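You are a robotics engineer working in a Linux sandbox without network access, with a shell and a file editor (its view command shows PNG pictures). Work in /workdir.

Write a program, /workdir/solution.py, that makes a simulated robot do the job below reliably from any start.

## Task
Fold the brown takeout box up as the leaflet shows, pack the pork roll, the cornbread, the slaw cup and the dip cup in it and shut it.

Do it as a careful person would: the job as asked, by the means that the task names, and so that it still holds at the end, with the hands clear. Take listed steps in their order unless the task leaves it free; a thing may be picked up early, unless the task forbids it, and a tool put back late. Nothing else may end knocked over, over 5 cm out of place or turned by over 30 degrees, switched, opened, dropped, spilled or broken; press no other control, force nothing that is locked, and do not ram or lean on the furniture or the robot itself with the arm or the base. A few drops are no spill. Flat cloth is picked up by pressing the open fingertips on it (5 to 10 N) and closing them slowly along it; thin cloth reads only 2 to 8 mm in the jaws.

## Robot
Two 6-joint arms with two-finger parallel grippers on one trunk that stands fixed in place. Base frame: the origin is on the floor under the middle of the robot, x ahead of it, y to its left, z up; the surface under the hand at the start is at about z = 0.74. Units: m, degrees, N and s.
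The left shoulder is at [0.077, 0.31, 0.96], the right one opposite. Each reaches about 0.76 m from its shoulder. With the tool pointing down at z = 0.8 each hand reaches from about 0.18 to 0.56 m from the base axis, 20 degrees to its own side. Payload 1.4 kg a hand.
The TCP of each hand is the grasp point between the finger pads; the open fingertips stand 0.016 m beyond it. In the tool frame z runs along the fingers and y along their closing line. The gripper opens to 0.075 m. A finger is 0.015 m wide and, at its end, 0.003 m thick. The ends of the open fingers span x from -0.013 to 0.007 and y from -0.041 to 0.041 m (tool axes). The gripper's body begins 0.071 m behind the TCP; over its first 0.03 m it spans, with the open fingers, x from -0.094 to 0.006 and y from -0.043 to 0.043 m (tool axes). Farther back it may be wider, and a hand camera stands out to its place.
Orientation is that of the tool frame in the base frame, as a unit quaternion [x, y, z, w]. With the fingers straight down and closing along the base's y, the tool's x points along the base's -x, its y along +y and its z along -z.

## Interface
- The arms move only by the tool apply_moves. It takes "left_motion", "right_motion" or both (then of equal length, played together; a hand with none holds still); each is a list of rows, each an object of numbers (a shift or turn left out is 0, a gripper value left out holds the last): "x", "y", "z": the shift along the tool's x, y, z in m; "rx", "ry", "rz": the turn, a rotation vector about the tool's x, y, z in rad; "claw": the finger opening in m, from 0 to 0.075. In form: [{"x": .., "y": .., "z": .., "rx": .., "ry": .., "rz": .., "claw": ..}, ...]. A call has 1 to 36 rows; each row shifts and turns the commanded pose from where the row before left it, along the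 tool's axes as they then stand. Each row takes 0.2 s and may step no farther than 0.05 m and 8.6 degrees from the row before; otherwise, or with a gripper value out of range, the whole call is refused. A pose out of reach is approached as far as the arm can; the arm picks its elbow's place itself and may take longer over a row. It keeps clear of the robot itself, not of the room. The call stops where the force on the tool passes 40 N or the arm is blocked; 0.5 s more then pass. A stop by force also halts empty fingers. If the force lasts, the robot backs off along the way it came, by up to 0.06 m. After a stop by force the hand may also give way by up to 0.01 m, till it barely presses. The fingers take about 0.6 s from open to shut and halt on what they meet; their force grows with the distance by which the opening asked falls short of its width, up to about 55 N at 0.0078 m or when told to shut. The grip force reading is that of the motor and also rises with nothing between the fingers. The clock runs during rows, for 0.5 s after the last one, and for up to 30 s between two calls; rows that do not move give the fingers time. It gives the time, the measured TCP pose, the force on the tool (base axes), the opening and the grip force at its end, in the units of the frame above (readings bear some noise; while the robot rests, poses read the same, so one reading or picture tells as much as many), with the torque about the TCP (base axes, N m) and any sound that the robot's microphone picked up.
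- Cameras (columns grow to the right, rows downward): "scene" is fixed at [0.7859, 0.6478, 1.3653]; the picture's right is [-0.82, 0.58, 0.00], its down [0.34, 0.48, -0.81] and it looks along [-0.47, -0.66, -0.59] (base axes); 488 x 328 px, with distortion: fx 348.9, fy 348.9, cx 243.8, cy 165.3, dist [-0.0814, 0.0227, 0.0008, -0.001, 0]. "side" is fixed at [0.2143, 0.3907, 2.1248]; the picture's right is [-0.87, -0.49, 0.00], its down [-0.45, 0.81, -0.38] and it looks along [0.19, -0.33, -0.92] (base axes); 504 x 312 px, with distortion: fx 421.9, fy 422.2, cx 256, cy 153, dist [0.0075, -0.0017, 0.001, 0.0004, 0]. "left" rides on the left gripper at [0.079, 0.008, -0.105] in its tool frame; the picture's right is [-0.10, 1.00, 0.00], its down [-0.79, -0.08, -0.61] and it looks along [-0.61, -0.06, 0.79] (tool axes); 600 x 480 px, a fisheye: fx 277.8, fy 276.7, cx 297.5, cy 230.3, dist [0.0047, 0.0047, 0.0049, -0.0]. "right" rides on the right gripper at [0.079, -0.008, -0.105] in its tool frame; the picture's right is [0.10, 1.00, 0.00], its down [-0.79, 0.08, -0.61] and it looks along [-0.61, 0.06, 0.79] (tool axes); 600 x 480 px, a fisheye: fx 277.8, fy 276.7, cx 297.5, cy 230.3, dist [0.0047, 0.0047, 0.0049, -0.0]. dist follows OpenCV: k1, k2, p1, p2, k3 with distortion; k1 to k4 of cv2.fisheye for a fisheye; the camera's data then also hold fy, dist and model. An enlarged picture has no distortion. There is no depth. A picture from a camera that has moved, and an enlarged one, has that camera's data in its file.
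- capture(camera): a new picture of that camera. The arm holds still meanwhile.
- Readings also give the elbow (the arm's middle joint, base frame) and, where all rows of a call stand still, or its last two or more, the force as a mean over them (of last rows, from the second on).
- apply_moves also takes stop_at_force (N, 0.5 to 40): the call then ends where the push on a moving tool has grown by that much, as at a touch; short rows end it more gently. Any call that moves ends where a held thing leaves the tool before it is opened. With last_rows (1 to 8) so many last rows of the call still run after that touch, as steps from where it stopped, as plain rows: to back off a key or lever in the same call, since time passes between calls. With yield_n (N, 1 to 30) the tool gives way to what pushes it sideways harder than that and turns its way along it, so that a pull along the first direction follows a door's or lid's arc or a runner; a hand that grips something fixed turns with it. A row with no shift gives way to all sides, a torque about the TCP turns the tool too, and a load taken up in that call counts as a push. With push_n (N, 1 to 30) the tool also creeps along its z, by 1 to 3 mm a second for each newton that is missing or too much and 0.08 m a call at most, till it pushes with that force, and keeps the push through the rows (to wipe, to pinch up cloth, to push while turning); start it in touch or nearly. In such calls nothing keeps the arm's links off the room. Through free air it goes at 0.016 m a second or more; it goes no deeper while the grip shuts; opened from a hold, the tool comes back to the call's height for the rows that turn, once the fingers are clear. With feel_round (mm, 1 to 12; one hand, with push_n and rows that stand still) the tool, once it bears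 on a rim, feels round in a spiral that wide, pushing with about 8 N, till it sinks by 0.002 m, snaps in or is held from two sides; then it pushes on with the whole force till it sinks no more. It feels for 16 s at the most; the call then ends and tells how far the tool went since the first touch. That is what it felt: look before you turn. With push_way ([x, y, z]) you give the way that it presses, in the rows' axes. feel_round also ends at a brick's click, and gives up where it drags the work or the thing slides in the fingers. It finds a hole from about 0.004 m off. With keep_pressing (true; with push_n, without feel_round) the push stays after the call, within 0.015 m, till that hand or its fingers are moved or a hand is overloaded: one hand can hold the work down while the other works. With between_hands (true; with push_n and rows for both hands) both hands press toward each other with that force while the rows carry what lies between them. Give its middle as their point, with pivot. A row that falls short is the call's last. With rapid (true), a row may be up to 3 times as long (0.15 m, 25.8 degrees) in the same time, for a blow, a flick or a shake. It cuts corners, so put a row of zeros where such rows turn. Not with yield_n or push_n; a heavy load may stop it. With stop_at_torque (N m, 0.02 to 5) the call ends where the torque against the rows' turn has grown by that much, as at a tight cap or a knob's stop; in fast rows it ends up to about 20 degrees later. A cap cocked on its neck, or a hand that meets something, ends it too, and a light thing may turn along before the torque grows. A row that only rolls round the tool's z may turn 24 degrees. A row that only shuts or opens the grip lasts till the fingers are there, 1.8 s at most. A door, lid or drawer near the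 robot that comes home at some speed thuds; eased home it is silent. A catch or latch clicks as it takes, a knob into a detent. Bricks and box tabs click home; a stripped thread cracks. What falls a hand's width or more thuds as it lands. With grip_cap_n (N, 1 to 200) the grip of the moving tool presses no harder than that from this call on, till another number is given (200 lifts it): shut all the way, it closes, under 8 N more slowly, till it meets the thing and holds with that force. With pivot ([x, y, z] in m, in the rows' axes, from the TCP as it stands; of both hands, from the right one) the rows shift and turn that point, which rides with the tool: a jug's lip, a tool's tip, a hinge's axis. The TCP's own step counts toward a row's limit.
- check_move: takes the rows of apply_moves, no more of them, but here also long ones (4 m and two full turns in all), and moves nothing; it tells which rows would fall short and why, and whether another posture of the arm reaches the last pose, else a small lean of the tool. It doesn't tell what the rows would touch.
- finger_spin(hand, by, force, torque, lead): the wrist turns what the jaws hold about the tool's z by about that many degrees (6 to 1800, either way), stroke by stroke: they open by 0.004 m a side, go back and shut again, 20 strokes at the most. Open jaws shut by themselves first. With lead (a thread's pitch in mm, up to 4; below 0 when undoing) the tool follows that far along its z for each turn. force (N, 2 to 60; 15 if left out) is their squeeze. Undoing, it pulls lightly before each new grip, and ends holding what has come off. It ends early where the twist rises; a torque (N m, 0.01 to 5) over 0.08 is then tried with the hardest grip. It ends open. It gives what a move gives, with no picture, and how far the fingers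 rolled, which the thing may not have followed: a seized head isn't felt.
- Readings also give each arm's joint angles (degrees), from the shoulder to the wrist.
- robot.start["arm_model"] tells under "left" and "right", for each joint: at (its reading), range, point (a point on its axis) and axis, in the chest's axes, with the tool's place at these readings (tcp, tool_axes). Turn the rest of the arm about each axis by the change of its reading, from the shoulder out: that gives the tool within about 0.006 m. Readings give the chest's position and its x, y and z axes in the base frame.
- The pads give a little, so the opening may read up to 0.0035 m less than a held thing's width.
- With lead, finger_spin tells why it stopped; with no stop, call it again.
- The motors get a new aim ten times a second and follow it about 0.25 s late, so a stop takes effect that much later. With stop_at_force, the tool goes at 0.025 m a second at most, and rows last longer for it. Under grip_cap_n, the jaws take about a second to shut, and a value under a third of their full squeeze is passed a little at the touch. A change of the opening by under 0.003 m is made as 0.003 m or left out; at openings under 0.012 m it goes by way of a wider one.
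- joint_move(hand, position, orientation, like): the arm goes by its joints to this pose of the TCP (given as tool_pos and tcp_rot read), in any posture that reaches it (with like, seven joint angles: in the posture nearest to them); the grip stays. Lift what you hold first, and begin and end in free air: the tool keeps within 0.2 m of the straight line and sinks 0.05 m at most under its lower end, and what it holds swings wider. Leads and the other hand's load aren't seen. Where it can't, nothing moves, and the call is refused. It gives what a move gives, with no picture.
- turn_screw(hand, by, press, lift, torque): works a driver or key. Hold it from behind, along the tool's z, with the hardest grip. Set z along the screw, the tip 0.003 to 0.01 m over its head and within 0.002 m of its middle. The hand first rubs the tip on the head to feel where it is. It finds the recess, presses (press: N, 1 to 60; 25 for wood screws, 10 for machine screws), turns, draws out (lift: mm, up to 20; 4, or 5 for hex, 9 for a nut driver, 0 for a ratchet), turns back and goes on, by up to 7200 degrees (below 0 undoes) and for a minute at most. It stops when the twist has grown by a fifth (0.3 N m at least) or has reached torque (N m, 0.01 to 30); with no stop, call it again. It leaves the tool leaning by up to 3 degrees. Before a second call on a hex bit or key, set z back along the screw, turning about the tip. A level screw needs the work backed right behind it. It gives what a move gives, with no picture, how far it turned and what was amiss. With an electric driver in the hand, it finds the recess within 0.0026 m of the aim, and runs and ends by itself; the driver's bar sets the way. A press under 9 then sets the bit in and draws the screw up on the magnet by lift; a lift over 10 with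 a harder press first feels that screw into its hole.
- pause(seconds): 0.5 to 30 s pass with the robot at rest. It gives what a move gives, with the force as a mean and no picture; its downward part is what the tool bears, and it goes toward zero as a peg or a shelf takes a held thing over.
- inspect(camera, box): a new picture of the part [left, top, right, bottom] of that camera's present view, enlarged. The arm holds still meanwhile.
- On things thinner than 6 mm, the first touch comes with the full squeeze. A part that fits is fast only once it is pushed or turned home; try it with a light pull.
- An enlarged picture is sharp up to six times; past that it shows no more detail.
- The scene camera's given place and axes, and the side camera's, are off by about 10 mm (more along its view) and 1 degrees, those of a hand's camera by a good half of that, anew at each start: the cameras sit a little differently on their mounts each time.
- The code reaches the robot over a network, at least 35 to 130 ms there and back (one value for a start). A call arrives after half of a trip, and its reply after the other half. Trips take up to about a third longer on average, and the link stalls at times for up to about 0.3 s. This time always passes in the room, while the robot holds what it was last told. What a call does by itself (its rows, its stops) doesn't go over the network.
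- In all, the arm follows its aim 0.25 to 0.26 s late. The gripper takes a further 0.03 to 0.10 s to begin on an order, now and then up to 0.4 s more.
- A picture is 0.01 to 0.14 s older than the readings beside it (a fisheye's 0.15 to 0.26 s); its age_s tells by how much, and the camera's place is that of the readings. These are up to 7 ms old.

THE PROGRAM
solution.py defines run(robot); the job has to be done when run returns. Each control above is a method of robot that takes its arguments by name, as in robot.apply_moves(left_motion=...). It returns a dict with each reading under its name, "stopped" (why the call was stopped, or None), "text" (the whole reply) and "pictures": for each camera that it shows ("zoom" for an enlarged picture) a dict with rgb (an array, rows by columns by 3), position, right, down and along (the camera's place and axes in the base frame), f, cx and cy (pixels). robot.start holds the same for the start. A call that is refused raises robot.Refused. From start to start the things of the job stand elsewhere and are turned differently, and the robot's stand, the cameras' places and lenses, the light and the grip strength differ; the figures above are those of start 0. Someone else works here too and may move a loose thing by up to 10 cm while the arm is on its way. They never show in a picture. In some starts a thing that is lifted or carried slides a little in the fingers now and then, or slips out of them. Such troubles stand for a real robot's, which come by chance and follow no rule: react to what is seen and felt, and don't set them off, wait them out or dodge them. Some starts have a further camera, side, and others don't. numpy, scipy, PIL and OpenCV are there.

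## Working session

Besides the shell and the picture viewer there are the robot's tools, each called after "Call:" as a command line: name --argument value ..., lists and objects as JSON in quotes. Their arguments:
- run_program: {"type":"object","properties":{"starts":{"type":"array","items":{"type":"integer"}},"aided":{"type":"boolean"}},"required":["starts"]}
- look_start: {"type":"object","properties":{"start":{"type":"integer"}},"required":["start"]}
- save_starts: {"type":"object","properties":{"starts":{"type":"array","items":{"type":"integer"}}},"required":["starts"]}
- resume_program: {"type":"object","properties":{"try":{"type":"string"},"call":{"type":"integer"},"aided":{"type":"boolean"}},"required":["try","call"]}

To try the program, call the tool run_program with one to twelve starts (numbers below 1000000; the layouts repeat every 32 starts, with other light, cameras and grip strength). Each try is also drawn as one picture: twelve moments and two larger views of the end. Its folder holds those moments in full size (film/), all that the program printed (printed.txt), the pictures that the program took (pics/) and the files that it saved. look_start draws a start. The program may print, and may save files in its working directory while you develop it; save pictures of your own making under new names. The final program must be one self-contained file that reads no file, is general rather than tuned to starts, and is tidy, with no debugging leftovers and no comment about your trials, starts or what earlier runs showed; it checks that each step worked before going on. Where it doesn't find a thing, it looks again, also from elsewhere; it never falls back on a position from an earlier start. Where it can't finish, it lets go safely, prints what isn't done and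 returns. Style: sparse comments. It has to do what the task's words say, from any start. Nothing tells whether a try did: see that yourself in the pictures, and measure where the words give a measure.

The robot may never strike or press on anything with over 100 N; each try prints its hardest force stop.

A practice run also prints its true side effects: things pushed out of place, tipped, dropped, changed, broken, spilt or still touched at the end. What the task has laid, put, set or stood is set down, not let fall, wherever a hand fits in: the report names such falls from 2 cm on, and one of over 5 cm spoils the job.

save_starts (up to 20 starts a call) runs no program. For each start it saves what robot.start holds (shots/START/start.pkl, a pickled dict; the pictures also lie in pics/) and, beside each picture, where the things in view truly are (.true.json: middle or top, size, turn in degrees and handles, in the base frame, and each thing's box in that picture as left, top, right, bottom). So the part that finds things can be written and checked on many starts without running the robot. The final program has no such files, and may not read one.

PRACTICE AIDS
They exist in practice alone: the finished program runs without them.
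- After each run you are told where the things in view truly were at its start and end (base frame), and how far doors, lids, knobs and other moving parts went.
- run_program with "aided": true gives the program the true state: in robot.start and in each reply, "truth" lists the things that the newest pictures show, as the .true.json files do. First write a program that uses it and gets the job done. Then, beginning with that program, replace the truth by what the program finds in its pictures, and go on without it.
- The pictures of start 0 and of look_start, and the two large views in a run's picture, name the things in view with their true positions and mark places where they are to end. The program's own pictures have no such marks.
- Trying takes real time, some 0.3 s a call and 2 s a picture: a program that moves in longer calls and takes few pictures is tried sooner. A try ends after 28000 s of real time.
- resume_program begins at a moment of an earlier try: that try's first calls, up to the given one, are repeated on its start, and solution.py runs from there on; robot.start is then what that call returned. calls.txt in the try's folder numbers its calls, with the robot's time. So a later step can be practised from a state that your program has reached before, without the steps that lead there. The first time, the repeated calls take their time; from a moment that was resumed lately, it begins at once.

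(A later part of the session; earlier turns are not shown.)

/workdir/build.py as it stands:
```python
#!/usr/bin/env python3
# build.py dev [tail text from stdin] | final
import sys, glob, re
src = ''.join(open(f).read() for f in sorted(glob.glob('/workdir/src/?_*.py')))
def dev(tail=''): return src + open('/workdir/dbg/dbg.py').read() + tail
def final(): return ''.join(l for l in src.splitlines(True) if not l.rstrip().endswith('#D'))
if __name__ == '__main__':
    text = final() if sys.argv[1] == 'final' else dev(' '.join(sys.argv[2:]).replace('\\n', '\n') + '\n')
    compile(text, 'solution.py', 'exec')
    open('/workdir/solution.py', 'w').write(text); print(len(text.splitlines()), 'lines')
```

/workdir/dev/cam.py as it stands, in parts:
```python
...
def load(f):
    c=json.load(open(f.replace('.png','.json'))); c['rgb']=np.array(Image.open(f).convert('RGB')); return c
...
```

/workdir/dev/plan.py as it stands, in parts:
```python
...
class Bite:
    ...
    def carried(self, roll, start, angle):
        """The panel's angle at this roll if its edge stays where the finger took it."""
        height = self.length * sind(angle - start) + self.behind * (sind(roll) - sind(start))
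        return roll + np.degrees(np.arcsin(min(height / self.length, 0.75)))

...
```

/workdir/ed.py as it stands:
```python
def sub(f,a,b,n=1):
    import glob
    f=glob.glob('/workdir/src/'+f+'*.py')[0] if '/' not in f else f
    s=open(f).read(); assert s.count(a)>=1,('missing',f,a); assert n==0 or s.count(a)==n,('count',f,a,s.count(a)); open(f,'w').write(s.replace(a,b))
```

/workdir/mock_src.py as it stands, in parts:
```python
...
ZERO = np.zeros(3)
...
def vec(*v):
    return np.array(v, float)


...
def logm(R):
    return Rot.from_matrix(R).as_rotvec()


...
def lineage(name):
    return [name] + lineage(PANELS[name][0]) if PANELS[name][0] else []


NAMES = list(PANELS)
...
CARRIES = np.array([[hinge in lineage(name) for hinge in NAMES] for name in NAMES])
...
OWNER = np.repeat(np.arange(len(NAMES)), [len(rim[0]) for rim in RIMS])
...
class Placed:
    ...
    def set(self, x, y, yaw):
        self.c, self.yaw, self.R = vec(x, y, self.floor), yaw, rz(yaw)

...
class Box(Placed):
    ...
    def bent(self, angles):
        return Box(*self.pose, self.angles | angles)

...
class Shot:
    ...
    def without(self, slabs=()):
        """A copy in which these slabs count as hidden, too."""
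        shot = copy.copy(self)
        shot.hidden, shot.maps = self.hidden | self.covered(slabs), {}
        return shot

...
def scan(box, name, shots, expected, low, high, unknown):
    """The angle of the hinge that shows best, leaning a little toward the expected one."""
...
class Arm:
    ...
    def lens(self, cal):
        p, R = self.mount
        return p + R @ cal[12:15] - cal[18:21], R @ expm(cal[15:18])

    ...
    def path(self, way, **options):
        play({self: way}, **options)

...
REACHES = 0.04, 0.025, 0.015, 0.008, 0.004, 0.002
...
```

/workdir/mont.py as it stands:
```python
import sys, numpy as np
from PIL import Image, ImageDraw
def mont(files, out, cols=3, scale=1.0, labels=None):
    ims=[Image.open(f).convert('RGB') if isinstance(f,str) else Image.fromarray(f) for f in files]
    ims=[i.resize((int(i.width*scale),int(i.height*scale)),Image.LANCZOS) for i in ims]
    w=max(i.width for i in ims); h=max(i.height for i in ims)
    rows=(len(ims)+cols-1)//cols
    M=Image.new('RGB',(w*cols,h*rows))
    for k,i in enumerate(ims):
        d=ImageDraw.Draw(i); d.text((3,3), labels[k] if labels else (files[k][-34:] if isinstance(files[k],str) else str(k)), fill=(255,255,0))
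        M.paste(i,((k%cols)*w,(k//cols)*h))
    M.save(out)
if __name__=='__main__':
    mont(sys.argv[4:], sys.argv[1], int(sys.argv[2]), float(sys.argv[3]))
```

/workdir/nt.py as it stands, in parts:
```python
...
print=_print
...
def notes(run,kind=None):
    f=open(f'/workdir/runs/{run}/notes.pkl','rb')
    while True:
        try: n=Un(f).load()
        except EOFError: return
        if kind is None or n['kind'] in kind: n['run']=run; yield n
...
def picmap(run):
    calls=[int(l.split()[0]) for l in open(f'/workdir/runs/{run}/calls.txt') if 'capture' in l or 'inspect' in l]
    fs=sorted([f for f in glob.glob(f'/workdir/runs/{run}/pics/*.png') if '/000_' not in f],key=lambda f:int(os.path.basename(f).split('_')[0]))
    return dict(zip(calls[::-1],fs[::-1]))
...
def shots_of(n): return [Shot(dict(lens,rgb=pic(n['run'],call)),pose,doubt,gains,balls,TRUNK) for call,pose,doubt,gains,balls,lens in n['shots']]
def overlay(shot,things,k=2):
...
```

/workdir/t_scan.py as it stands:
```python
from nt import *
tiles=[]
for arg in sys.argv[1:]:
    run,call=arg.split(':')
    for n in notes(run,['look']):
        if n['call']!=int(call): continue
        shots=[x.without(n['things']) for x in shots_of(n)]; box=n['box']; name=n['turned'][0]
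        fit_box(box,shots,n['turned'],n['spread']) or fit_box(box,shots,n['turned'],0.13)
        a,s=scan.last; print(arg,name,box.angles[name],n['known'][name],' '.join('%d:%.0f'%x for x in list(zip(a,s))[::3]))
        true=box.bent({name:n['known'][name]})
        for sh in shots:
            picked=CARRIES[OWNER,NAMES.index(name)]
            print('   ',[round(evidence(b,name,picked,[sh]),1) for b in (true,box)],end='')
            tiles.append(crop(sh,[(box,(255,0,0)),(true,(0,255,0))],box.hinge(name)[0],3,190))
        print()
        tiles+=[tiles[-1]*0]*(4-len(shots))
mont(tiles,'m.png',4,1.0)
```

```bash
cd /workdir && cat src/a_core* src/d_arm*; cat nt.py ed.py mock.py
```

```text
import copy
import re
from collections import namedtuple

import cv2
import numpy as np
from scipy.optimize import least_squares
from scipy.spatial.transform import Rotation as Rot

TABLE = 0.74
CARD = 0.003
WIDE = 0.075
UP = np.array([0.0, 0.0, 1.0])
ZERO = np.zeros(3)
TIP = np.array([0.0, 0.0, 0.016])
WRIST = np.array([0.0447, 0.0, 0.182])
UPPER, FORE, HAND = 0.264, 0.2522, 0.074
GAINS = np.array([80.0, 80, 80, 10, 10, 10])
LIMITS = np.array([[-148, -88, 16, -88, -88, -118], [173, 118, 175, 88, 88, 118]])
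SIDE = {'left': 1, 'right': -1}
RANDOM = np.random.default_rng(1)


class Failed(Exception):
    pass


def vec(*v):
    return np.array(v, float)


def combos(*axes):
    return [a.ravel() for a in np.meshgrid(*axes)]


def norm(v):
    return np.linalg.norm(v, axis=-1)


def unit(v):
    v = np.asarray(v, float)
    return v / np.maximum(norm(v), 1e-12)[..., None]


def capped(v, most):
    return v * min(1.0, most / max(norm(v), 1e-9))


def expm(v):
    return cv2.Rodrigues(np.asarray(v, float))[0]


def logm(R):
    return Rot.from_matrix(R).as_rotvec()


def sind(a):
    return np.sin(np.radians(a))


def cosd(a):
    return np.cos(np.radians(a))


def about(k, a):
    R = np.zeros(np.shape(a) + (3, 3))
    i, j = (k + 1) % 3, (k + 2) % 3
    R[..., k, k] = 1
    R[..., i, i] = R[..., j, j] = cosd(a)
    R[..., j, i] = sind(a)
    R[..., i, j] = -R[..., j, i]
    return R


def rx(a):
    return about(0, a)


def ry(a):
    return about(1, a)


def rz(a):
    return about(2, a)


def hor(az):
    return rz(az)[..., 0]


def lean(az, tilt):
    """Direction that is tilted from straight down toward the azimuth."""
    return (rz(az) @ ry(180 - np.asarray(tilt)))[..., 2]


def frame(z, x):
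    """Tool axes from the fingers' direction and the camera's side."""
    z = unit(z)
    y = unit(np.cross(z, x))
    return np.stack([np.cross(y, z), y, z + 0 * y], -1)


def azimuth(v):
    return np.degrees(np.arctan2(v[..., 1], v[..., 0]))


def wrap(a):
    return (a + 180) % 360 - 180


def shoulder(name):
    return vec(0.06, 0.3 * SIDE[name], 0.96)


def ik(name, tip, R):
    """Joint angles for fingertip poses, and the reach left over."""
    w = tip - R @ WRIST - shoulder(name)
    a = azimuth(w)
    L = rz(-a) @ R
    yaw = np.degrees(np.arcsin(np.clip(L[..., 1, 2], -1, 1)))
    pitch = np.degrees(np.arctan2(L[..., 0, 2], L[..., 2, 2])) % 360
    r = norm(w[..., :2]) - 0.02 - HAND * sind(pitch)
    h = w[..., 2] - HAND * cosd(pitch)
    d = np.hypot(r, h)
    el = np.arccos(np.clip((d * d - UPPER ** 2 - FORE ** 2) / (2 * UPPER * FORE), -1, 1))
    sh = np.degrees(np.arctan2(r, h) - np.arctan2(FORE * np.sin(el), UPPER + FORE * np.cos(el)))
    el = np.degrees(el) + 13.76
    roll = azimuth((rx(yaw) @ ry(-pitch) @ L)[..., 0])
    return np.stack([a, sh, el, pitch - sh - el, yaw, roll], -1), UPPER + FORE - d


def links(name, q):
    """Shoulder, elbow, wrist joints and fingertip, and the tool's axes."""
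    a, sh, el, bend, yaw, roll = np.moveaxis(q, -1, 0)
    A = rz(a)
    pts = [shoulder(name) + A[..., 0] * 0.02]
    for length, angle in ((UPPER, sh), (FORE, sh + el - 13.76), (HAND, sh + el + bend)):
        pts.append(pts[-1] + (A @ ry(angle))[..., 2] * length)
    R = A @ ry(sh + el + bend) @ rx(-yaw) @ rz(roll)
    return pts + [pts[-1] + R @ WRIST], R


def fk(name, q):
    pts, R = links(name, q)
    return pts[-1], R


def jacobian(name, q):
    """Fingertip shift and turn for each joint's turn."""
    pts, R = links(name, q)
    A = rz(q[..., 0])
    axes = [A[..., 2], A[..., 1], A[..., 1], A[..., 1], -(A @ ry(q[..., 1:4].sum(-1)))[..., 0], R[..., 2]]
    points = [shoulder(name), *pts[:4], pts[3]]
    return np.stack([np.concatenate([np.cross(a, pts[4] - p), a], -1) for a, p in zip(axes, points)], -1)


def loaded(name, q, force):
    """The angles that the soft joints must be asked for to push with this force."""
    return q + np.degrees(force @ jacobian(name, q)[..., :3, :] / GAINS)


def slack(q):
    return np.minimum(q - LIMITS[0], LIMITS[1] - q).min(-1)


# Joint offsets, the shoulder's shift and turn, the camera's shift and turn, the fingertip's shift, and the joints' sag.
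CAL_SIGMA = np.r_[1, 1.5, 2, 4, 3, 3, [0.012] * 3, [0.008] * 3, 0.008, 0.008, 0.012, [0.02] * 3, 0.002, 0.001, 0.002, 1.5, 1.5, 3, 3]
FRICTION = vec(0.28, 0.62, 0.46, 0.35, 0.35, 0.43)
SHORTFALL = re.compile(r'(left|right) hand out of reach.*?\(row (\d+):.*?short by ([\d.]+) m')
SOUNDS = re.compile(r'heard: (.*)')


class Arm:
    """Poses are the fingertip's place and the tool's axes: raw as read, cmd as commanded, goal as truly wanted."""

    def __init__(self, robot, name):
        self.robot, self.name, self.other = robot, name, None
        self.cal, self.bias, self.going = np.zeros(len(CAL_SIGMA)), np.zeros(6), np.zeros(6)
        self.shift = self.burden = ZERO
        self.read(robot.start)
        self.cmd = self.goal = self.raw
        self.claw, self.adrift, self.watched, self.clicks = self.width, False, None, 0
        p, R = told_pose(robot.start['pictures'][name])
        self.mount = self.raw[1].T @ (p - self.raw[0]), self.raw[1].T @ R

    def read(self, reply):
        if self.name + '_tool_pos' in reply:
            R = Rot.from_quat(reply[self.name + '_tcp_rot']).as_matrix()
            self.raw = np.array(reply[self.name + '_tool_pos']) + R @ TIP, R
            self.width, self.squeeze = reply[self.name + '_gripper_width'], reply[self.name + '_finger_force']
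            self.reply = reply

    def offsets(self, q, cal):
        """How far the joints truly stand from their readings."""
        pts, R = links(self.name, q)
        mass, out = pts[4] - R @ vec(0.04, 0, 0.13), hor(q[..., 0])
        levers = [((mass - p) * way).sum(-1) for p, way in zip(pts, (out, out, out, np.cross(UP, out)))]
        return cal[:6] + np.stack([0 * levers[0], *levers, 0 * levers[0]], -1) * np.r_[0, cal[21:25], 0] / 0.3

    def mounted(self, points, cal):
        s = shoulder(self.name)
        return (points - s) @ expm(cal[9:12]).T + s + cal[6:9] + self.shift

    def pose(self, q, cal=None):
        cal = self.cal if cal is None else cal
        p, R = fk(self.name, q + self.offsets(q, cal))
        return self.mounted(p + R @ cal[18:21], cal), expm(cal[9:12]) @ R

    def body(self, q, width=0.0, shape=body):
        centres, radii = shape(self.name, q + self.offsets(q, self.cal), width)
        return np.float32(self.mounted(centres, self.cal)), radii

    def solve(self, tip, R):
        """Joint readings that put the fingertip there, and the degrees left to the nearest limit."""
        cal, B, s = self.cal, expm(self.cal[9:12]), shoulder(self.name)
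        q, reach = ik(self.name, (tip - cal[6:9] - self.shift - s) @ B + s - B.T @ R @ cal[18:21], B.T @ R)
        q = q - self.offsets(q - cal[:6], cal)
        return q, np.minimum(slack(q), reach * 600)

    def joints(self, tip, R):
        return self.solve(tip, R)[0]

    def lens(self, cal):
        p, R = self.mount
        return p + R @ cal[12:15] - cal[18:21], R @ expm(cal[15:18])

    def camera(self, q, cal=None):
        cal = self.cal if cal is None else cal
        (p, R), (eye, axes) = self.pose(q, cal), self.lens(cal)
        return p + R @ eye, R @ axes

    def tip_pixel(self, picture, y, cal, back=0.0):
        eye, axes = self.lens(cal)
        return project(picture, (vec(0.0055, y, -back) - eye) @ axes)

    @property
    def q(self):
        return ik(self.name, *self.raw)[0]

    @property
    def pos(self):
        return self.pose(self.q)[0]

    def target(self, tip, R, force=ZERO, torque=ZERO, going=0):
        """What to command so that the soft joints get there and push with this force."""
        q = self.joints(tip, R)
        twist = jacobian(self.name, q).T @ np.r_[force + self.burden, torque]
        return fk(self.name, q + self.bias + going * FRICTION + np.degrees(twist / GAINS))

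    def bearable(self, tip, R, force):
        """The share of this force under which the tool still counts as following."""
        return min(1.0, 0.085 / max(norm(self.target(tip, R, force)[0] - self.target(tip, R)[0]), 1e-6))

    def targets(self, way):
        q, found = self.joints(*self.goal), []
        for point in way:
            q, before = self.joints(point.tip, point.R), q
            self.going = np.clip(self.going + wrap(q - before) / 0.25, -1, 1)
            found.append(self.target(*point[:4], self.going))
        self.goal = way[-1][:2]
        return [self.cmd] + found

    def path(self, way, **options):
        play({self: way}, **options)

    def go(self, tip, R=None, **options):
        self.path([Point(tip, self.goal[1] if R is None else R)], **options)

    def grip(self, claw, cap):
        self.path([Point(*self.goal, claw=claw, rows=2)], grip_cap_n=cap)

    def check(self, within):
        if norm(self.pos - self.goal[0]) > within:
            raise Failed(f'something is in the way of the {self.name} hand')

    def settle(self, times=2):
        for _ in range(times):
            p, R = self.pose(self.q)
            if norm(self.goal[0] - p) < 0.0015 and norm(logm(self.goal[1] @ R.T)) < 0.015:
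                break
            error = wrap(self.joints(*self.goal) - self.q)
            back = (error * self.going < 0) & (np.abs(error) > 0.1)
            self.bias = np.clip(self.bias + 0.9 * error * ~back, -2, 2)
            self.going = np.where(back, np.sign(error), self.going)
            self.go(*self.goal)

    def take_stock(self):
        self.goal = self.pose(self.q)

    def resync(self):
        """In free air, makes the commanded pose known again after a call that ended early."""
        p, R = self.cmd = self.raw
        try:
            self.read(self.robot.joint_move(hand=self.name, position=list(p - R @ TIP), orientation=list(Rot.from_matrix(R).as_quat()),
                                            like=list(self.reply[self.name + '_joint angles'])))
            self.adrift = False
        except self.robot.Refused:
            pass
        self.take_stock()


Point = namedtuple('Point', 'tip R force torque claw rows', defaults=(ZERO, ZERO, None, 1))


def blend(a, b, share):
    return a[0] + (b[0] - a[0]) * share, a[1] @ expm(logm(a[1].T @ b[1]) * share)


def row(a, b):
    return np.r_[a[1].T @ (b[0] - a[0] - (b[1] - a[1]) @ TIP), logm(a[1].T @ b[1])]


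def apart(a, b):
    return norm(row(a, b) * [1, 1, 1, 0.12, 0.12, 0.12])


def send(poses, claws, options):
    """Commands the poses row by row; tells why that was stopped, if it was."""
    arms = list(poses)
    for first in range(0, len(claws[arms[0]]), 36):
        rows = range(first, min(first + 36, len(claws[arms[0]])))
        motions = {arm.name + '_motion': [dict(zip(('x', 'y', 'z', 'rx', 'ry', 'rz'), row(*poses[arm][i:i + 2]).tolist()), **claws[arm][i]) for i in rows]
                   for arm in arms}
        reply = arms[0].robot.apply_moves(**motions, **options)
        short = {name: (first + int(number), float(by)) for name, number, by in SHORTFALL.findall(reply['text'])}
        last = min([number for number, _ in short.values()] + [rows.stop])
        arms[0].clicks += ''.join(SOUNDS.findall(reply['text'])[:1]).count('click')
        for arm in arms[0], arms[0].other:
            arm.read(reply)
        for arm in arms:
            a, b = poses[arm][last - 1:last + 1]
            arm.cmd, arm.watched = arm.raw if reply['stopped'] else b, None
            if arm.name in short and not reply['stopped']:
                arm.cmd = blend(a, b, max(0, 1 - short[arm.name][1] / (norm(b[0] - a[0]) + 1e-6)))
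            arm.adrift |= bool(reply['stopped']) or arm.name in short
        if reply['stopped'] or short:
            return reply['stopped']
    return None


def play(ways, step=0.03, turn=7.5, slips=3, **options):
    """Takes one or both hands through their points at the same moments. It goes on so many times after card has slipped from the fingers."""
    arms = list(ways)
    targets = {arm: arm.targets(ways[arm]) for arm in arms}
    poses, claws = {arm: [arm.cmd] for arm in arms}, {arm: [] for arm in arms}
    for k in range(len(ways[arms[0]])):
        legs = [row(*targets[arm][k:k + 2]) for arm in arms]
        count = int(max(max(norm(leg[:3]) / step + 1, np.degrees(norm(leg[3:])) / turn + 1, ways[arm][k].rows) for leg, arm in zip(legs, arms)))
        for arm in arms:
            claw = ways[arm][k].claw
            arm.claw = arm.claw if claw is None else float(claw)
            poses[arm] += [blend(*targets[arm][k:k + 2], (i + 1) / count) for i in range(count)]
            claws[arm] += [{} if claw is None else {'claw': arm.claw}] + [{}] * (count - 1)
    stopped = send(poses, claws, options)
    if stopped and slips and 'left the tool' in stopped:
        k = np.argmin([apart(arms[0].pose(arms[0].q), point) for point in ways[arms[0]]])
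        play({arm: way[k:] for arm, way in ways.items()}, step, turn, slips - 1, **options)
    elif stopped or max(apart(arm.cmd, poses[arm][-1]) for arm in arms) > 0.025:
        raise Failed(f'the {arms[0].name} arm was held up ({stopped or "out of reach"})')


def calibrate(arms, box, views, tips, pictures):
    """Fits each arm's errors, and the blank's pose, to the cameras' places over the blank and to the fingertips' pixels."""
    start, count = box.pose, len(CAL_SIGMA)

    def residuals(x):
        box.set(*(start + x[:3] * [0.02, 0.02, 3]))
        out = [x]
        for i, arm in enumerate(arms):
            cal, tip = x[3 + i * count:3 + (i + 1) * count] * CAL_SIGMA, -arm.mount[0] @ arm.mount[1]
            q, eyes, axes = (np.array(part) for part in zip(*views[arm]))
            p, R = arm.camera(q, cal)
            out += [(p + R @ tip - box.w(eyes + axes @ tip)).ravel() / 0.0008, logm(R @ np.swapaxes(box.R @ axes, 1, 2)).ravel() / 0.004]
            out += [(arm.tip_pixel(pictures[arm.name], y, cal) - uv) / 0.3 for y, *uv in tips[arm]]
        return np.concatenate(out)

    x = least_squares(residuals, np.zeros(3 + count * len(arms)), max_nfev=6).x
    x = least_squares(residuals, x, loss='soft_l1', f_scale=2, max_nfev=10).x
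    for i, arm in enumerate(arms):
        arm.cal = x[3 + i * count:3 + (i + 1) * count] * CAL_SIGMA
    return np.median(np.abs(residuals(x)[len(x):]))
import sys, os, pickle, time, json, glob
os.environ['OMP_NUM_THREADS']='1'; os.environ['OPENBLAS_NUM_THREADS']='1'
sys.path.insert(0,'/workdir')
import build
open('/workdir/mock_src.py','w').write(build.dev()); exec(compile(build.dev(),'/workdir/mock_src.py','exec'))
from PIL import Image
from mont import mont
print=_print
QUIET=[]
def log(*a): QUIET.append(' '.join(map(str,a)))
def notes(run,kind=None):
    f=open(f'/workdir/runs/{run}/notes.pkl','rb')
    while True:
        try: n=Un(f).load()
        except EOFError: return
        if kind is None or n['kind'] in kind: n['run']=run; yield n
import functools
@functools.cache
def picmap(run):
    calls=[int(l.split()[0]) for l in open(f'/workdir/runs/{run}/calls.txt') if 'capture' in l or 'inspect' in l]
    fs=sorted([f for f in glob.glob(f'/workdir/runs/{run}/pics/*.png') if '/000_' not in f],key=lambda f:int(os.path.basename(f).split('_')[0]))
    return dict(zip(calls[::-1],fs[::-1]))
def pic(run,call): return np.array(Image.open(picmap(run)[call]).convert('RGB'))
def crop(sh,things,P,k=3,half=110):
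    im=overlay(sh,things,k); u,v=(sh.uv(P)*k).astype(int)
    return cv2.getRectSubPix(im,(2*half,2*half),(float(u),float(v)))
def shots_of(n): return [Shot(dict(lens,rgb=pic(n['run'],call)),pose,doubt,gains,balls,TRUNK) for call,pose,doubt,gains,balls,lens in n['shots']]
def overlay(shot,things,k=2):
    im=np.uint8(shot.lens['rgb']*np.where(shot.hidden.repeat(6,0).repeat(6,1)[:shot.rgb.shape[0],:shot.rgb.shape[1],None],0.6,1)); im=cv2.resize(im,None,fx=k,fy=k,interpolation=cv2.INTER_CUBIC)
    for t,col in things:
        if isinstance(t,Box): P,N,hid,_=t.edges(shot.eye); P=P[~hid]
        elif isinstance(t,Food): P=t.w(t.corners())
        else: P=t
        for u,v in shot.uv(P): cv2.circle(im,(int((u+.5)*k),int((v+.5)*k)),1,col,-1)
    return im
def sub(f,a,b,n=1):
    import glob
    f=glob.glob('/workdir/src/'+f+'*.py')[0] if '/' not in f else f
    s=open(f).read(); assert s.count(a)>=1,('missing',f,a); assert n==0 or s.count(a)==n,('count',f,a,s.count(a)); open(f,'w').write(s.replace(a,b))
import sys, os, pickle, time
os.environ['OMP_NUM_THREADS']='1'; os.environ['OPENBLAS_NUM_THREADS']='1'
sys.path.insert(0,'/workdir')
import build
exec(compile(build.dev(),'/workdir/mock_src.py','exec')); open('/workdir/mock_src.py','w').write(build.dev())
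LAY=pickle.load(open('/workdir/layouts.pkl','rb'))
def table_of(l):
    yaw=azimuth(l['outs'][0]); t=Table(yaw,np.full(4,9.0))
    for o,r in zip(l['outs'],l['reach']): t.reaches[np.argmax(t.outs@o)]=r
    k=np.argmin(np.abs(wrap(yaw+np.arange(0,360,90)-l['box'][2])))
    return Table(yaw+90*k,np.roll(t.reaches,-k))
class Mock:
    class Refused(Exception): pass
    def __init__(s,n):
        s.start=pickle.load(open(f'/workdir/shots/{n if n!=31 else 63}/start.pkl','rb')); s.t=0; s.job=None; s.hold=None; s.rows=0
    def reply(s):
        r={'stopped':None,'text':'','t':s.t}
        fr=sys._getframe(); names=[]
        while fr: names.append(fr.f_code.co_name); fr=fr.f_back
        for a in s.job.arms:
            p,R=fk(a.name,a.joints(*a.goal)); w=a.claw; sq=0
            if a.claw==0 and 'carry' in names and 'hover' not in names: w=0.048
            if a.claw<0.01 and ('haul' in names or 'lock_front' in names) and 'travel' not in names and 'pair' not in names: w=0.01
            if 'nip' in names: sq=10
            r|={a.name+'_tool_pos':p-R@TIP,a.name+'_tcp_rot':Rot.from_matrix(R).as_quat(),a.name+'_gripper_width':w,a.name+'_finger_force':sq,a.name+'_joint angles':[0]*7}
        if 'lock_front' in names and s.cap==8: r['text']='left heard: click, click'
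        return r
    def apply_moves(s,left_motion=None,right_motion=None,grip_cap_n=None):
        s.cap=grip_cap_n
        for m in (left_motion,right_motion):
            for r in m or []:
                assert norm(vec(r['x'],r['y'],r['z']))<=0.05 and np.degrees(norm(vec(r['rx'],r['ry'],r['rz'])))<=8.6 and 0<=r.get('claw',0)<=0.075,r
        n=len(left_motion or right_motion); assert 1<=n<=36
        s.t+=0.2*n+0.65; s.rows+=n; return s.reply()
    def pause(s,seconds): s.t+=seconds; return s.reply()
class MJob(Job):
    def setup(s,l):
        s.box=Box(*l['box']); s.leaflet=Leaflet(*l['leaflet']); s.table=table_of(l); s.foods={k:Food(k,*v) for k,v in l['foods'].items()}; s.watch(); s.events=[]
    def shot(s,*a,**k): return None
    def look(s,turned=(),spread=0.0,hands=None):
        if not hands: s.watch()
        else: s.box.angles[turned[0]]+=6
    def glance(s,arm): pass
    def spot(s,name,shots,near,spread,floor=TABLE): return s.foods[name]
    def drag(s,arm,spot,stance,goal,load):
        s.events.append('D%.0f'%(norm(goal.c-s.box.c)*1000)); super().drag(arm,spot,stance,goal,load)
    def haul(s,o): c=s.box.c; super().haul(o); s.events.append('H%.0f'%(norm(c-s.box.c)*1000))
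    def shelve(s,name,claimed): s.events.append('S:'+name[:4]); super().shelve(name,claimed)
    def do(s,step): super().do(step); s.events.append(abbr(step))
    def recover(s,step): s.events.append('!'+abbr(step).upper()); super().recover(step)
def play_layout(n):
    global TAP,LOG,NOTES
    os.makedirs(f'/tmp/mock/{n}',exist_ok=True); os.chdir(f'/tmp/mock/{n}'); os.system('rm -f ck_*'); LOG=NOTES=None
    m=Mock(n); TAP=Tap(m); job=m.job=MJob(TAP); c=time.process_time(); res='ok'
    job.setup(LAY[n])
    try: job.work()
    except Failed as e: res='FAILED '+str(e)
    _print(n,res,'t %.0f calls %d cpu %.0f'%(m.t,TAP.n,time.process_time()-c),' '.join(job.events),flush=True)
    return job
if __name__=='__main__':
    for n in sys.argv[1:]:
        try: play_layout(int(n))
        except Exception: _print(n,traceback.format_exc())
```

```bash
cd /workdir && python3 - <<'E'
from ed import sub
sub('c','''        refine(trial, shots, (0.012, 0.006))
    for k, name in enumerate(turned):
        trial.angles[name] = scan(trial, name, shots, trial.angles[name], -50 if name.endswith(' ear') else 0, 130, [n for n in turned[k + 1:] if name in lineage(n)])
    refine(trial, shots, (0.008, 0.004, 0.002), hinges={name: 4 for name in NAMES if trial.angles[name] and name != 'inner'})
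''','''        refine(trial, shots, (0.012, 0.006), skip=turned)

    def fit(skip=()):
        refine(trial, shots, (0.008, 0.004, 0.002), hinges={name: 4 for name in NAMES if trial.angles[name] and name != 'inner'}, skip=skip)

    for k, name in enumerate(turned):
        fit(turned[k:])
        trial.angles[name] = scan(trial, name, shots, [n for n in turned[k + 1:] if name in lineage(n)])
    fit()
''')
sub('c','''def refine(thing, shots, reaches, free=(0.03, 0.03, 8), hinges=None):
    """Fits the thing's pose, the named hinges and the cameras' places to the outlines; tells how many points agree in each picture."""
    hinges = hinges or {}
''','''def carried(names):
    """Which panels turn with one of these hinges."""
    return CARRIES[:, [NAMES.index(name) for name in names]].any(1)


def refine(thing, shots, reaches, free=(0.03, 0.03, 8), hinges=None, skip=()):
    """Fits the thing's pose, the named hinges and the cameras' places to the outlines; tells how many points agree in each picture."""
    hinges = hinges or {}
''')
sub('c','''(a[np.isfinite(offset)] for a in (P, N, owner, pixel, offset))''','''(a[np.isfinite(offset) & ~carried(skip)[owner]] for a in (P, N, owner, pixel, offset))''')
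sub('c','''def scan(box, name, shots, expected, low, high, unknown):''','''def scan(box, name, shots, unknown):''')
sub('c','''    picked = CARRIES[OWNER, NAMES.index(name)] & ~CARRIES[OWNER][:, [NAMES.index(n) for n in unknown]].any(1)
    angles = np.arange(low, high + 1, 1.0 if name in ('back', 'lid') else 2.0)
''','''    picked = (carried([name]) & ~carried(unknown))[OWNER]
    angles = np.arange(-50 if name.endswith(' ear') else 0, 131, 1.0 if name in ('back', 'lid') else 2.0)
''')
sub('c','''np.exp(-((angles - expected) / 10) ** 2)''','''np.exp(-((angles - box.angles[name]) / 10) ** 2)''')
E
ls runs | grep 087; time python3 t_fit.py 087_start17 087_start1 087_start2 087_start3 087_start5 087_start10
```

```text
087_start1
087_start10
087_start17
087_start2
087_start3
087_start5
087_start17 23 min share 0.84
  191 True [] [ 0.  1. -0.] {} ['   fit 0.61 680', '   fit 0.97 672'] 0.5s
  242 True ['far'] [-2.  0. -1.] {'far': '38/7'} ['   fit 0.84 321'] 0.4s
  254 True ['far'] [-2.  1. -1.] {'near': '95/91', 'far': '39/19'} ['   fit 0.88 329'] 0.4s
  306 True [] [-0.  1. -0.] {'ffe': '0/-7'} ['   fit 0.92 705'] 0.2s
  319 True [] [-0.  1. -0.] {'ffe': '0/-7'} ['   fit 0.93 724'] 0.2s
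  332 True [] [-0.  0. -0.] {'ffe': '0/-7'} ['   fit 0.93 724'] 0.2s
  345 True [] [-1.  0.  0.] {'ffe': '0/-7'} ['   fit 0.93 724'] 0.2s
 glance 0.69/36 0.78/54 0.88/91 0.90/89 0.92/84 0.93/58
087_start1 33 min share 0.92
  539 True ['far front ear'] [ 1. -0.  0.] {} ['   fit 0.11 686', '   fit 0.92 623'] 1.5s
  552 True [] [ 0.  0. -0.] {} ['   fit 0.12 671', '   fit 0.94 684'] 0.5s
  565 True [] [-0.  0.  0.] {} ['   fit 0.59 696', '   fit 0.93 684'] 0.5s
  622 True ['far front ear'] [-0.  0. -0.] {} ['   fit 0.13 715', '   fit 0.93 702'] 1.5s
 glance 0.70/76 0.71/42 0.79/39 0.90/80 0.91/70 0.91/77
087_start2 14 min share 0.88
  261 True ['far front ear'] [ 0. -1. -0.] {'fbe': '0/-8'} ['   fit 0.91 684'] 0.6s
  289 True ['near front ear'] [-0. -2. -0.] {'fbe': '0/-8', 'ffe': '87/82'} ['   fit 0.91 665'] 0.7s
  309 True ['near front ear'] [-0. -2. -0.] {'fbe': '0/-8', 'ffe': '87/82'} ['   fit 0.90 664'] 0.7s
  329 True ['near front ear'] [-0. -2. -0.] {'fbe': '0/-8', 'ffe': '87/82'} ['   fit 0.90 665'] 0.7s
 glance 0.75/110 0.77/47 0.89/64 0.92/98 0.94/89 0.94/95
087_start3 24 min share 0.88
  332 True ['far front ear'] [-0. -1. -0.] {} ['   fit 0.07 700', '   fit 0.92 618'] 1.4s
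  412 True ['far front ear'] [-0. -0.  0.] {} ['   fit 0.08 664', '   fit 0.91 560'] 1.5s
  503 True ['far front ear'] [ 0. -0. -0.] {} ['   fit 0.08 706', '   fit 0.90 608'] 1.5s
 glance 0.77/79 0.83/36 0.85/53 0.88/60 0.89/57 0.89/75
087_start5 25 min share 0.93

 glance 0.67/39 0.91/69 0.93/76 0.95/66 0.95/83 0.96/57
087_start10 25 min share 0.9
  334 True ['far front ear'] [-1. -1. -0.] {} ['   fit 0.10 711', '   fit 0.96 626'] 1.5s
  419 True ['far front ear'] [-0. -1. -0.] {} ['   fit 0.11 683', '   fit 0.90 617'] 1.6s
 glance 0.68/41 0.91/53 0.91/70 0.92/73 0.93/55 0.93/75
real	1m42.428s
user	1m42.135s
sys	0m0.348s
```

```bash
cd /workdir && python3 t_scan.py 087_start17:242 087_start17:254
```

```text
087_start17:242 far 38.18579951398879 7.0 0:-22 6:-15 12:-17 18:-23 24:-24 30:-24 36:-25 42:-24 48:-11 54:-27 60:-29 66:-32 72:-34 78:-35 84:-28 90:-28 96:-30 102:-30 108:-28 114:-31 120:-33 126:-29
    [np.float64(-2.9), np.float64(-6.4)]    [np.float64(-3.3), np.float64(-4.7)]    [np.float64(-16.8), np.float64(-17.3)]
087_start17:254 far 39.058703717975504 18.6 0:-30 6:-25 12:-20 18:-19 24:-18 30:-19 36:-22 42:-21 48:-12 54:-24 60:-32 66:-36 72:-36 78:-37 84:-31 90:-26 96:-31 102:-29 108:-27 114:-30 120:-33 126:-30
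    [np.float64(-5.0), np.float64(-3.8)]    [np.float64(-4.7), np.float64(-6.8)]    [np.float64(-17.3), np.float64(-17.5)]
```

View /workdir/m.png

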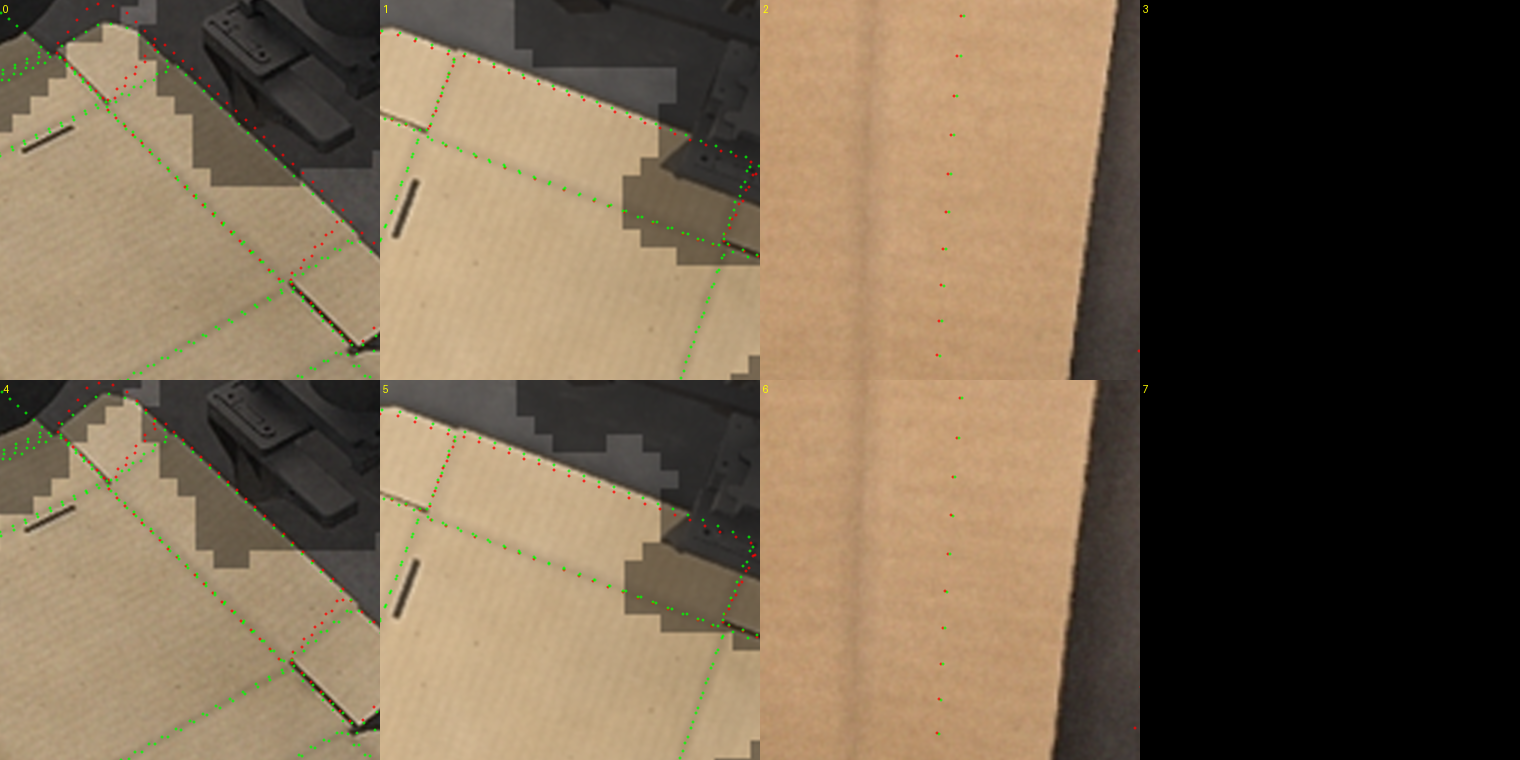

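```bash
cd /workdir && grep -n -B14 -A16 "LOOK 242" runs/087_start17/log.txt | cut -c1-220; sed -n 232,246p runs/087_start17/calls.txt | cut -c1-200
```

```text
121- LOOK 217 True err [-0.8 0.9 -0.4] near=91/91 nbe=-34/-34 nfe=-34/-34 
122- move 1.00 right 1 [415.3 -185.5 174.2] [430. -190. 156.1]
123- glance right 90 0.62 92 [-1.6 -0.4 0.5]
124- left [-0.5 -0.4 0. ] -18.1 <407 -186 174> near=91 nbe=-34 nfe=-34
125- left [6.8 -3.1 0. ] 0.0 <407 -186 174> near=91 nbe=-34 nfe=-34
126- left [-1.3 -1.2 0. ] -0.2 <412 -188 174> near=91 nbe=-34 nfe=-34
127- fit 0.61 688
128- LOOK 231 True err [-0.7 1.4 -0.4] near=90/91 nbe=-34/-34 nfe=-34/-34 
129- nip 0.96 far right level -2.0 top 40 [0. 0. -1.] [0. 1. 0.]
130- glance right 70 0.71 75 [-3.8 -0.4 0.7]
131- 236 press A (-11.0 0.7) B (66.0 -1.4) phi -1.6 w 75.0 sq 0.2 <413 -188 174> far=0
132- 237 close A (-6.1 0.6) B (54.7 -1.5) phi -2.0 w 58.8 sq 4.4 <415 -188 174> far=1
133- 238 top A (-9.6 -0.7) B (33.6 35.0) phi 39.5 w 54.0 sq 0.0 <414 -188 174> far=7
134- fit 0.54 337
135: LOOK 242 True err [-1.3 0.6 -0.5] near=92/91 nbe=-34/? nfe=-36/-34 far=6/7 
136- nip 0.92 far right level -2.4 top 40 [0. 0. -1.] [0. 1. 0.]
137- glance right 74 0.69 76 [-4.9 0.1 0.5]
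138- 248 press A (-12.2 0.5) B (64.6 -2.6) phi -2.3 w 74.8 sq 0.1 <414 -188 174> far=7
139- 249 close A (-5.0 0.3) B (55.8 -1.8) phi -1.9 w 58.8 sq 5.9 <418 -188 174> far=8
140- 250 top A (-8.3 -1.4) B (34.4 33.6) phi 39.3 w 53.2 sq 0.2 <417 -188 174> far=19
141- fit 0.55 338
142- LOOK 254 True err [-1.4 0.8 -0.6] near=94/91 nbe=-34/? nfe=-36/-34 far=17/19 
143- pair 0.43 far right z [-0.1 -0.5 -0.9] x [-0.2 0.9 -0.5] pin [40. -60.] [-0.1 0.8 -0.6]
144- pin left [-0.9 0.8 -5.8]
145- glance right 48 0.70 57 [-3.3 -0.8 -0.4]
146- 264 far 17 err [6 2 1] pin [-4 -2] <417 -188 174> far=22 ffe=0
147- 265 far 34 err [-3 3 -5] pin [-3 -2] <417 -188 174> far=28 ffe=0
148- 266 far 34 err [0 3 -2] pin [-3 -3] <417 -188 174> far=33 ffe=0
149- 267 far 51 err [-5 2 -3] pin [-3 -2] <417 -188 174> far=42 ffe=0
150- 268 far 51 err [0 3 1] pin [-3 -2] <417 -188 174> far=48 ffe=0
151- 269 far 68 err [-3 2 3] pin [-3 -2] <417 -188 174> far=61 ffe=0
232 326.6 s apply_moves
233 326.7 s capture
234 327.5 s apply_moves
235 328.4 s apply_moves
236 329.8 s apply_moves
237 331.1 s apply_moves
238 334.4 s apply_moves
239 337.1 s apply_moves
240 337.2 s inspect
241 337.3 s inspect
242 337.4 s capture
243 339.3 s apply_moves
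244 339.4 s capture
245 340.3 s apply_moves
246 341.1 s apply_moves
```

```bash
cd /workdir && cat > /tmp/a.py <<'E'
import sys; sys.path.insert(0,'/workdir')
from nt import *
for n in notes('087_start17',['look']):
    if n['call'] in (242,):
        sh=shots_of(n)[-1]; print(n['shots'][-1][0],picmap('087_start17')[242], sh.eye*1000, np.array(sh.lens['position'])*1000, sh.lens.get('age_s'))
        j=json.load(open(picmap('087_start17')[242][:-4]+'.json')); print(j['position'])
        Image.fromarray(overlay(sh,[(n['box'].bent({'far':7}),(0,255,0))],2)).save('/workdir/m.png')
E
python3 /tmp/a.py
```

```text
242 /workdir/runs/087_start17/pics/276_right.png [ 545.7 -163.5  929.1] [ 550.4 -161.   929. ] 0.211
[0.5504, -0.161, 0.929]
```

View /workdir/m.png

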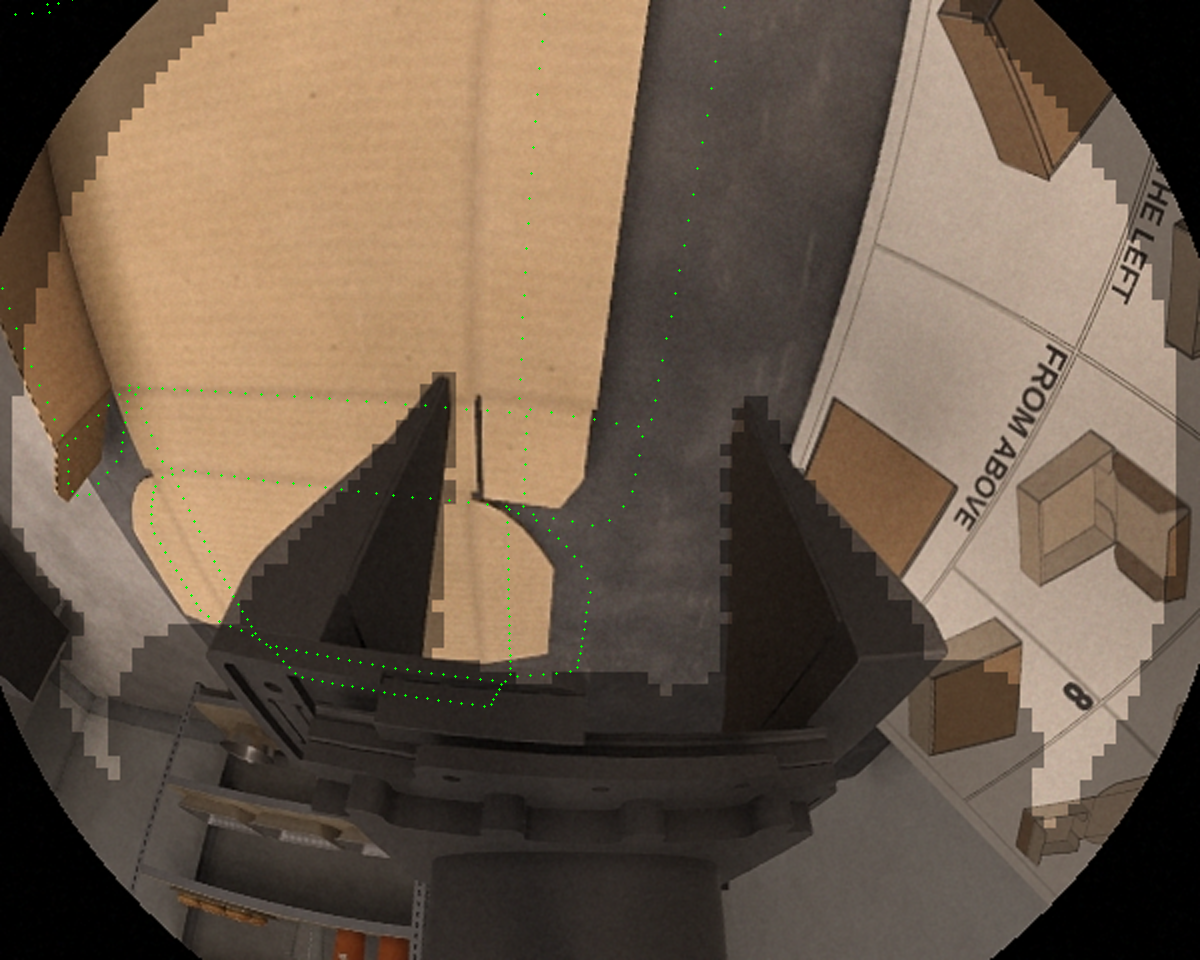

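```bash
cd /workdir && cat > /tmp/a.py <<'E'
import sys; sys.path.insert(0,'/workdir')
from nt import *
for run in ('087_start17','087_start5','087_start10'):
  out=[]
  for n in notes(run,['look','glance']):
    if n['kind']=='look' and not n['still']: continue
    sh=shots_of(n)[-1].without(n['things']); box=n['box'].bent({k:v for k,v in n['known'].items() if k in NAMES})
    T=n['known']; box.set(*(vec(*T['box'][:3])+n['off']))
    e,R=sh.eye,sh.R; sh.doubt=np.repeat((0.006,0.07),3)
    c=refine(box,[sh],REACHES,ZERO)[0]
    out.append('%s%d n%d %s %s'%(n['kind'][0],n['call'],c,np.round((sh.eye-e)@R*1000).astype(int),np.round(np.degrees(logm(R.T@sh.R)),1)))
  print(run,'\n'.join(' | '.join(out[i:i+3]) for i in range(0,len(out),3)))
E
python3 /tmp/a.py | sed 's/  */ /g'
```

```text
087_start17 g48 n48 [ 0 1 -1] [ 0.2 0.4 -0.1] | l57 n72 [-1 3 2] [ 0.1 0.3 -0.3] | g59 n50 [ 0 0 -1] [-0.2 0.3 -0.4]
l69 n65 [0 3 2] [ 0.2 0.3 -0.3] | g76 n53 [-4 4 1] [ 0.3 1. -0.7] | g124 n90 [-2 -1 -2] [-0.3 0.5 -0.7]
g139 n86 [-2 -1 -1] [-0.3 0.4 -0.2] | g154 n87 [-3 -2 -2] [-0.2 0.6 -0.4] | g166 n86 [-3 -1 -2] [ 0.1 0.3 -0.1]
g179 n90 [-2 -2 -2] [-0.3 0.3 -0.2] | g193 n90 [-2 -2 -2] [-0.3 -0. 0.1] | g206 n92 [-1 -2 -2] [-0.5 -0.2 0.2]
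g219 n90 [-1 -1 -1] [-0.3 -0.1 0. ] | g233 n69 [-3 1 0] [-0.2 0.1 -0.2] | l242 n95 [ 12 9 -14] [0.2 2.6 1.7]
g244 n74 [-3 -1 -1] [-0.4 0.1 -0.3] | l254 n94 [ 15 9 -15] [0.1 2.7 1.5] | g260 n45 [ 2 1 -1] [0.2 0.2 0.3]
g296 n92 [-3 -1 -2] [-0.3 0.7 -0.4] | g308 n93 [-2 -2 -2] [-0.4 0.2 -0.1] | g321 n93 [-2 -2 -2] [-0.4 0.1 0. ]
g334 n91 [-3 -2 -2] [-0.4 0.2 0.3] | g352 n37 [-2 3 -1] [-0.1 -1.1 -0.4] | g379 n60 [-4 1 -3] [ 0.2 0.3 -0.7]
087_start5 g50 n61 [1 1 2] [ 0.2 0.3 -0.3] | g63 n59 [-2 5 0] [0.7 0. 0.9] | g76 n58 [-1 3 1] [ 0.6 -0.2 0.5]
g87 n62 [-1 3 0] [ 0.5 -0.1 1. ] | g98 n64 [-2 3 1] [0.3 0.2 0.4] | g110 n61 [-1 2 1] [ 0.4 -0. 0.5]
g123 n64 [-2 4 0] [0.5 0.3 0.8] | g136 n56 [-1 3 1] [ 0.5 -0.6 1. ] | g147 n63 [-1 4 0] [0.3 0. 1.2]
g161 n60 [-2 2 0] [ 0.6 -0.4 0.8] | g172 n63 [0 2 1] [ 0.2 -0.3 0.6] | g185 n63 [0 2 1] [0.3 0.1 0.2]
g198 n43 [-2 0 1] [-0.3 -0.1 0.5] | l206 n55 [ 0 0 -1] [0.2 0.1 0.6] | g209 n54 [-2 3 -1] [-0.1 -0. 0.5]
l217 n56 [-1 -1 1] [ 0. -0.1 0.7] | g224 n81 [ 2 -1 -3] [ 0. -0.3 -0.4] | g255 n69 [-4 1 -1] [ 0.5 -0.1 1.3]
g271 n66 [-3 2 0] [ 0.3 -0.2 0.7] | g284 n65 [-1 2 0] [ 0.3 -0.6 1.2] | g297 n65 [-1 2 1] [ 0.3 -0.5 1. ]
g308 n67 [ 1 -2 -3] [ 0.1 -0.3 0.9] | l316 n81 [-1 1 2] [-0.1 0.1 0. ] | g318 n75 [ 1 1 -1] [ 0.3 -0.2 0.2]
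l327 n81 [-1 1 1] [0.1 0. 0.1] | g335 n48 [-3 3 1] [ 0.8 -0.5 -0.3] | g372 n43 [-6 -1 -1] [ 0.4 -0.3 0.7]
087_start10 g104 n67 [0 0 1] [-0.2 -0.1 0.4] | g117 n72 [ 1 -1 1] [-0.1 0.2 -0.5] | g130 n73 [1 1 2] [ 0. -0. -0.4]
g144 n71 [2 2 1] [ 0. -0.5 0.4] | g156 n47 [ 0 -1 0] [-0.1 -0.1 0.1] | l165 n69 [-2 0 -1] [ 0.2 0.5 -0.3]
g168 n52 [-1 1 -1] [ 0.2 0.4 -0.2] | l178 n70 [-2 0 0] [ 0.2 0.2 -0. ] | g185 n60 [0 0 2] [ 0.2 -0.4 0.1]
g231 n90 [2 0 2] [-0.2 -0.2 -0.1] | g245 n90 [2 0 1] [-0.2 -0.1 -0.1] | g259 n59 [-1 2 0] [ 0. -0.1 -0.5]
l269 n88 [-2 2 2] [ 0.2 0.6 -0.5] | g276 n90 [-4 -1 5] [ 0.3 0.9 -0.2] | g313 n47 [-2 0 0] [ 0.9 0.4 -0.3]
g336 n76 [2 0 1] [-0.1 0.3 -0.6] | g350 n80 [2 0 1] [-0.3 -0.1 -0.3] | g364 n80 [2 0 2] [-0.2 -0.4 0.1]
g379 n81 [1 1 1] [-0. 0. -0.4] | g399 n81 [ 1 0 -2] [ 0.1 0. -0.1] | g421 n55 [1 0 2] [-0.2 0.4 -0.2]
g434 n70 [ 2 -1 1] [-0.2 -0.2 -0.1] | g448 n77 [ 3 -1 1] [-0.1 -0.3 -0. ] | g460 n72 [2 0 2] [-0.2 -0.1 -0.4]
g478 n103 [0 3 1] [ 0.2 -0.1 -0.4]
```

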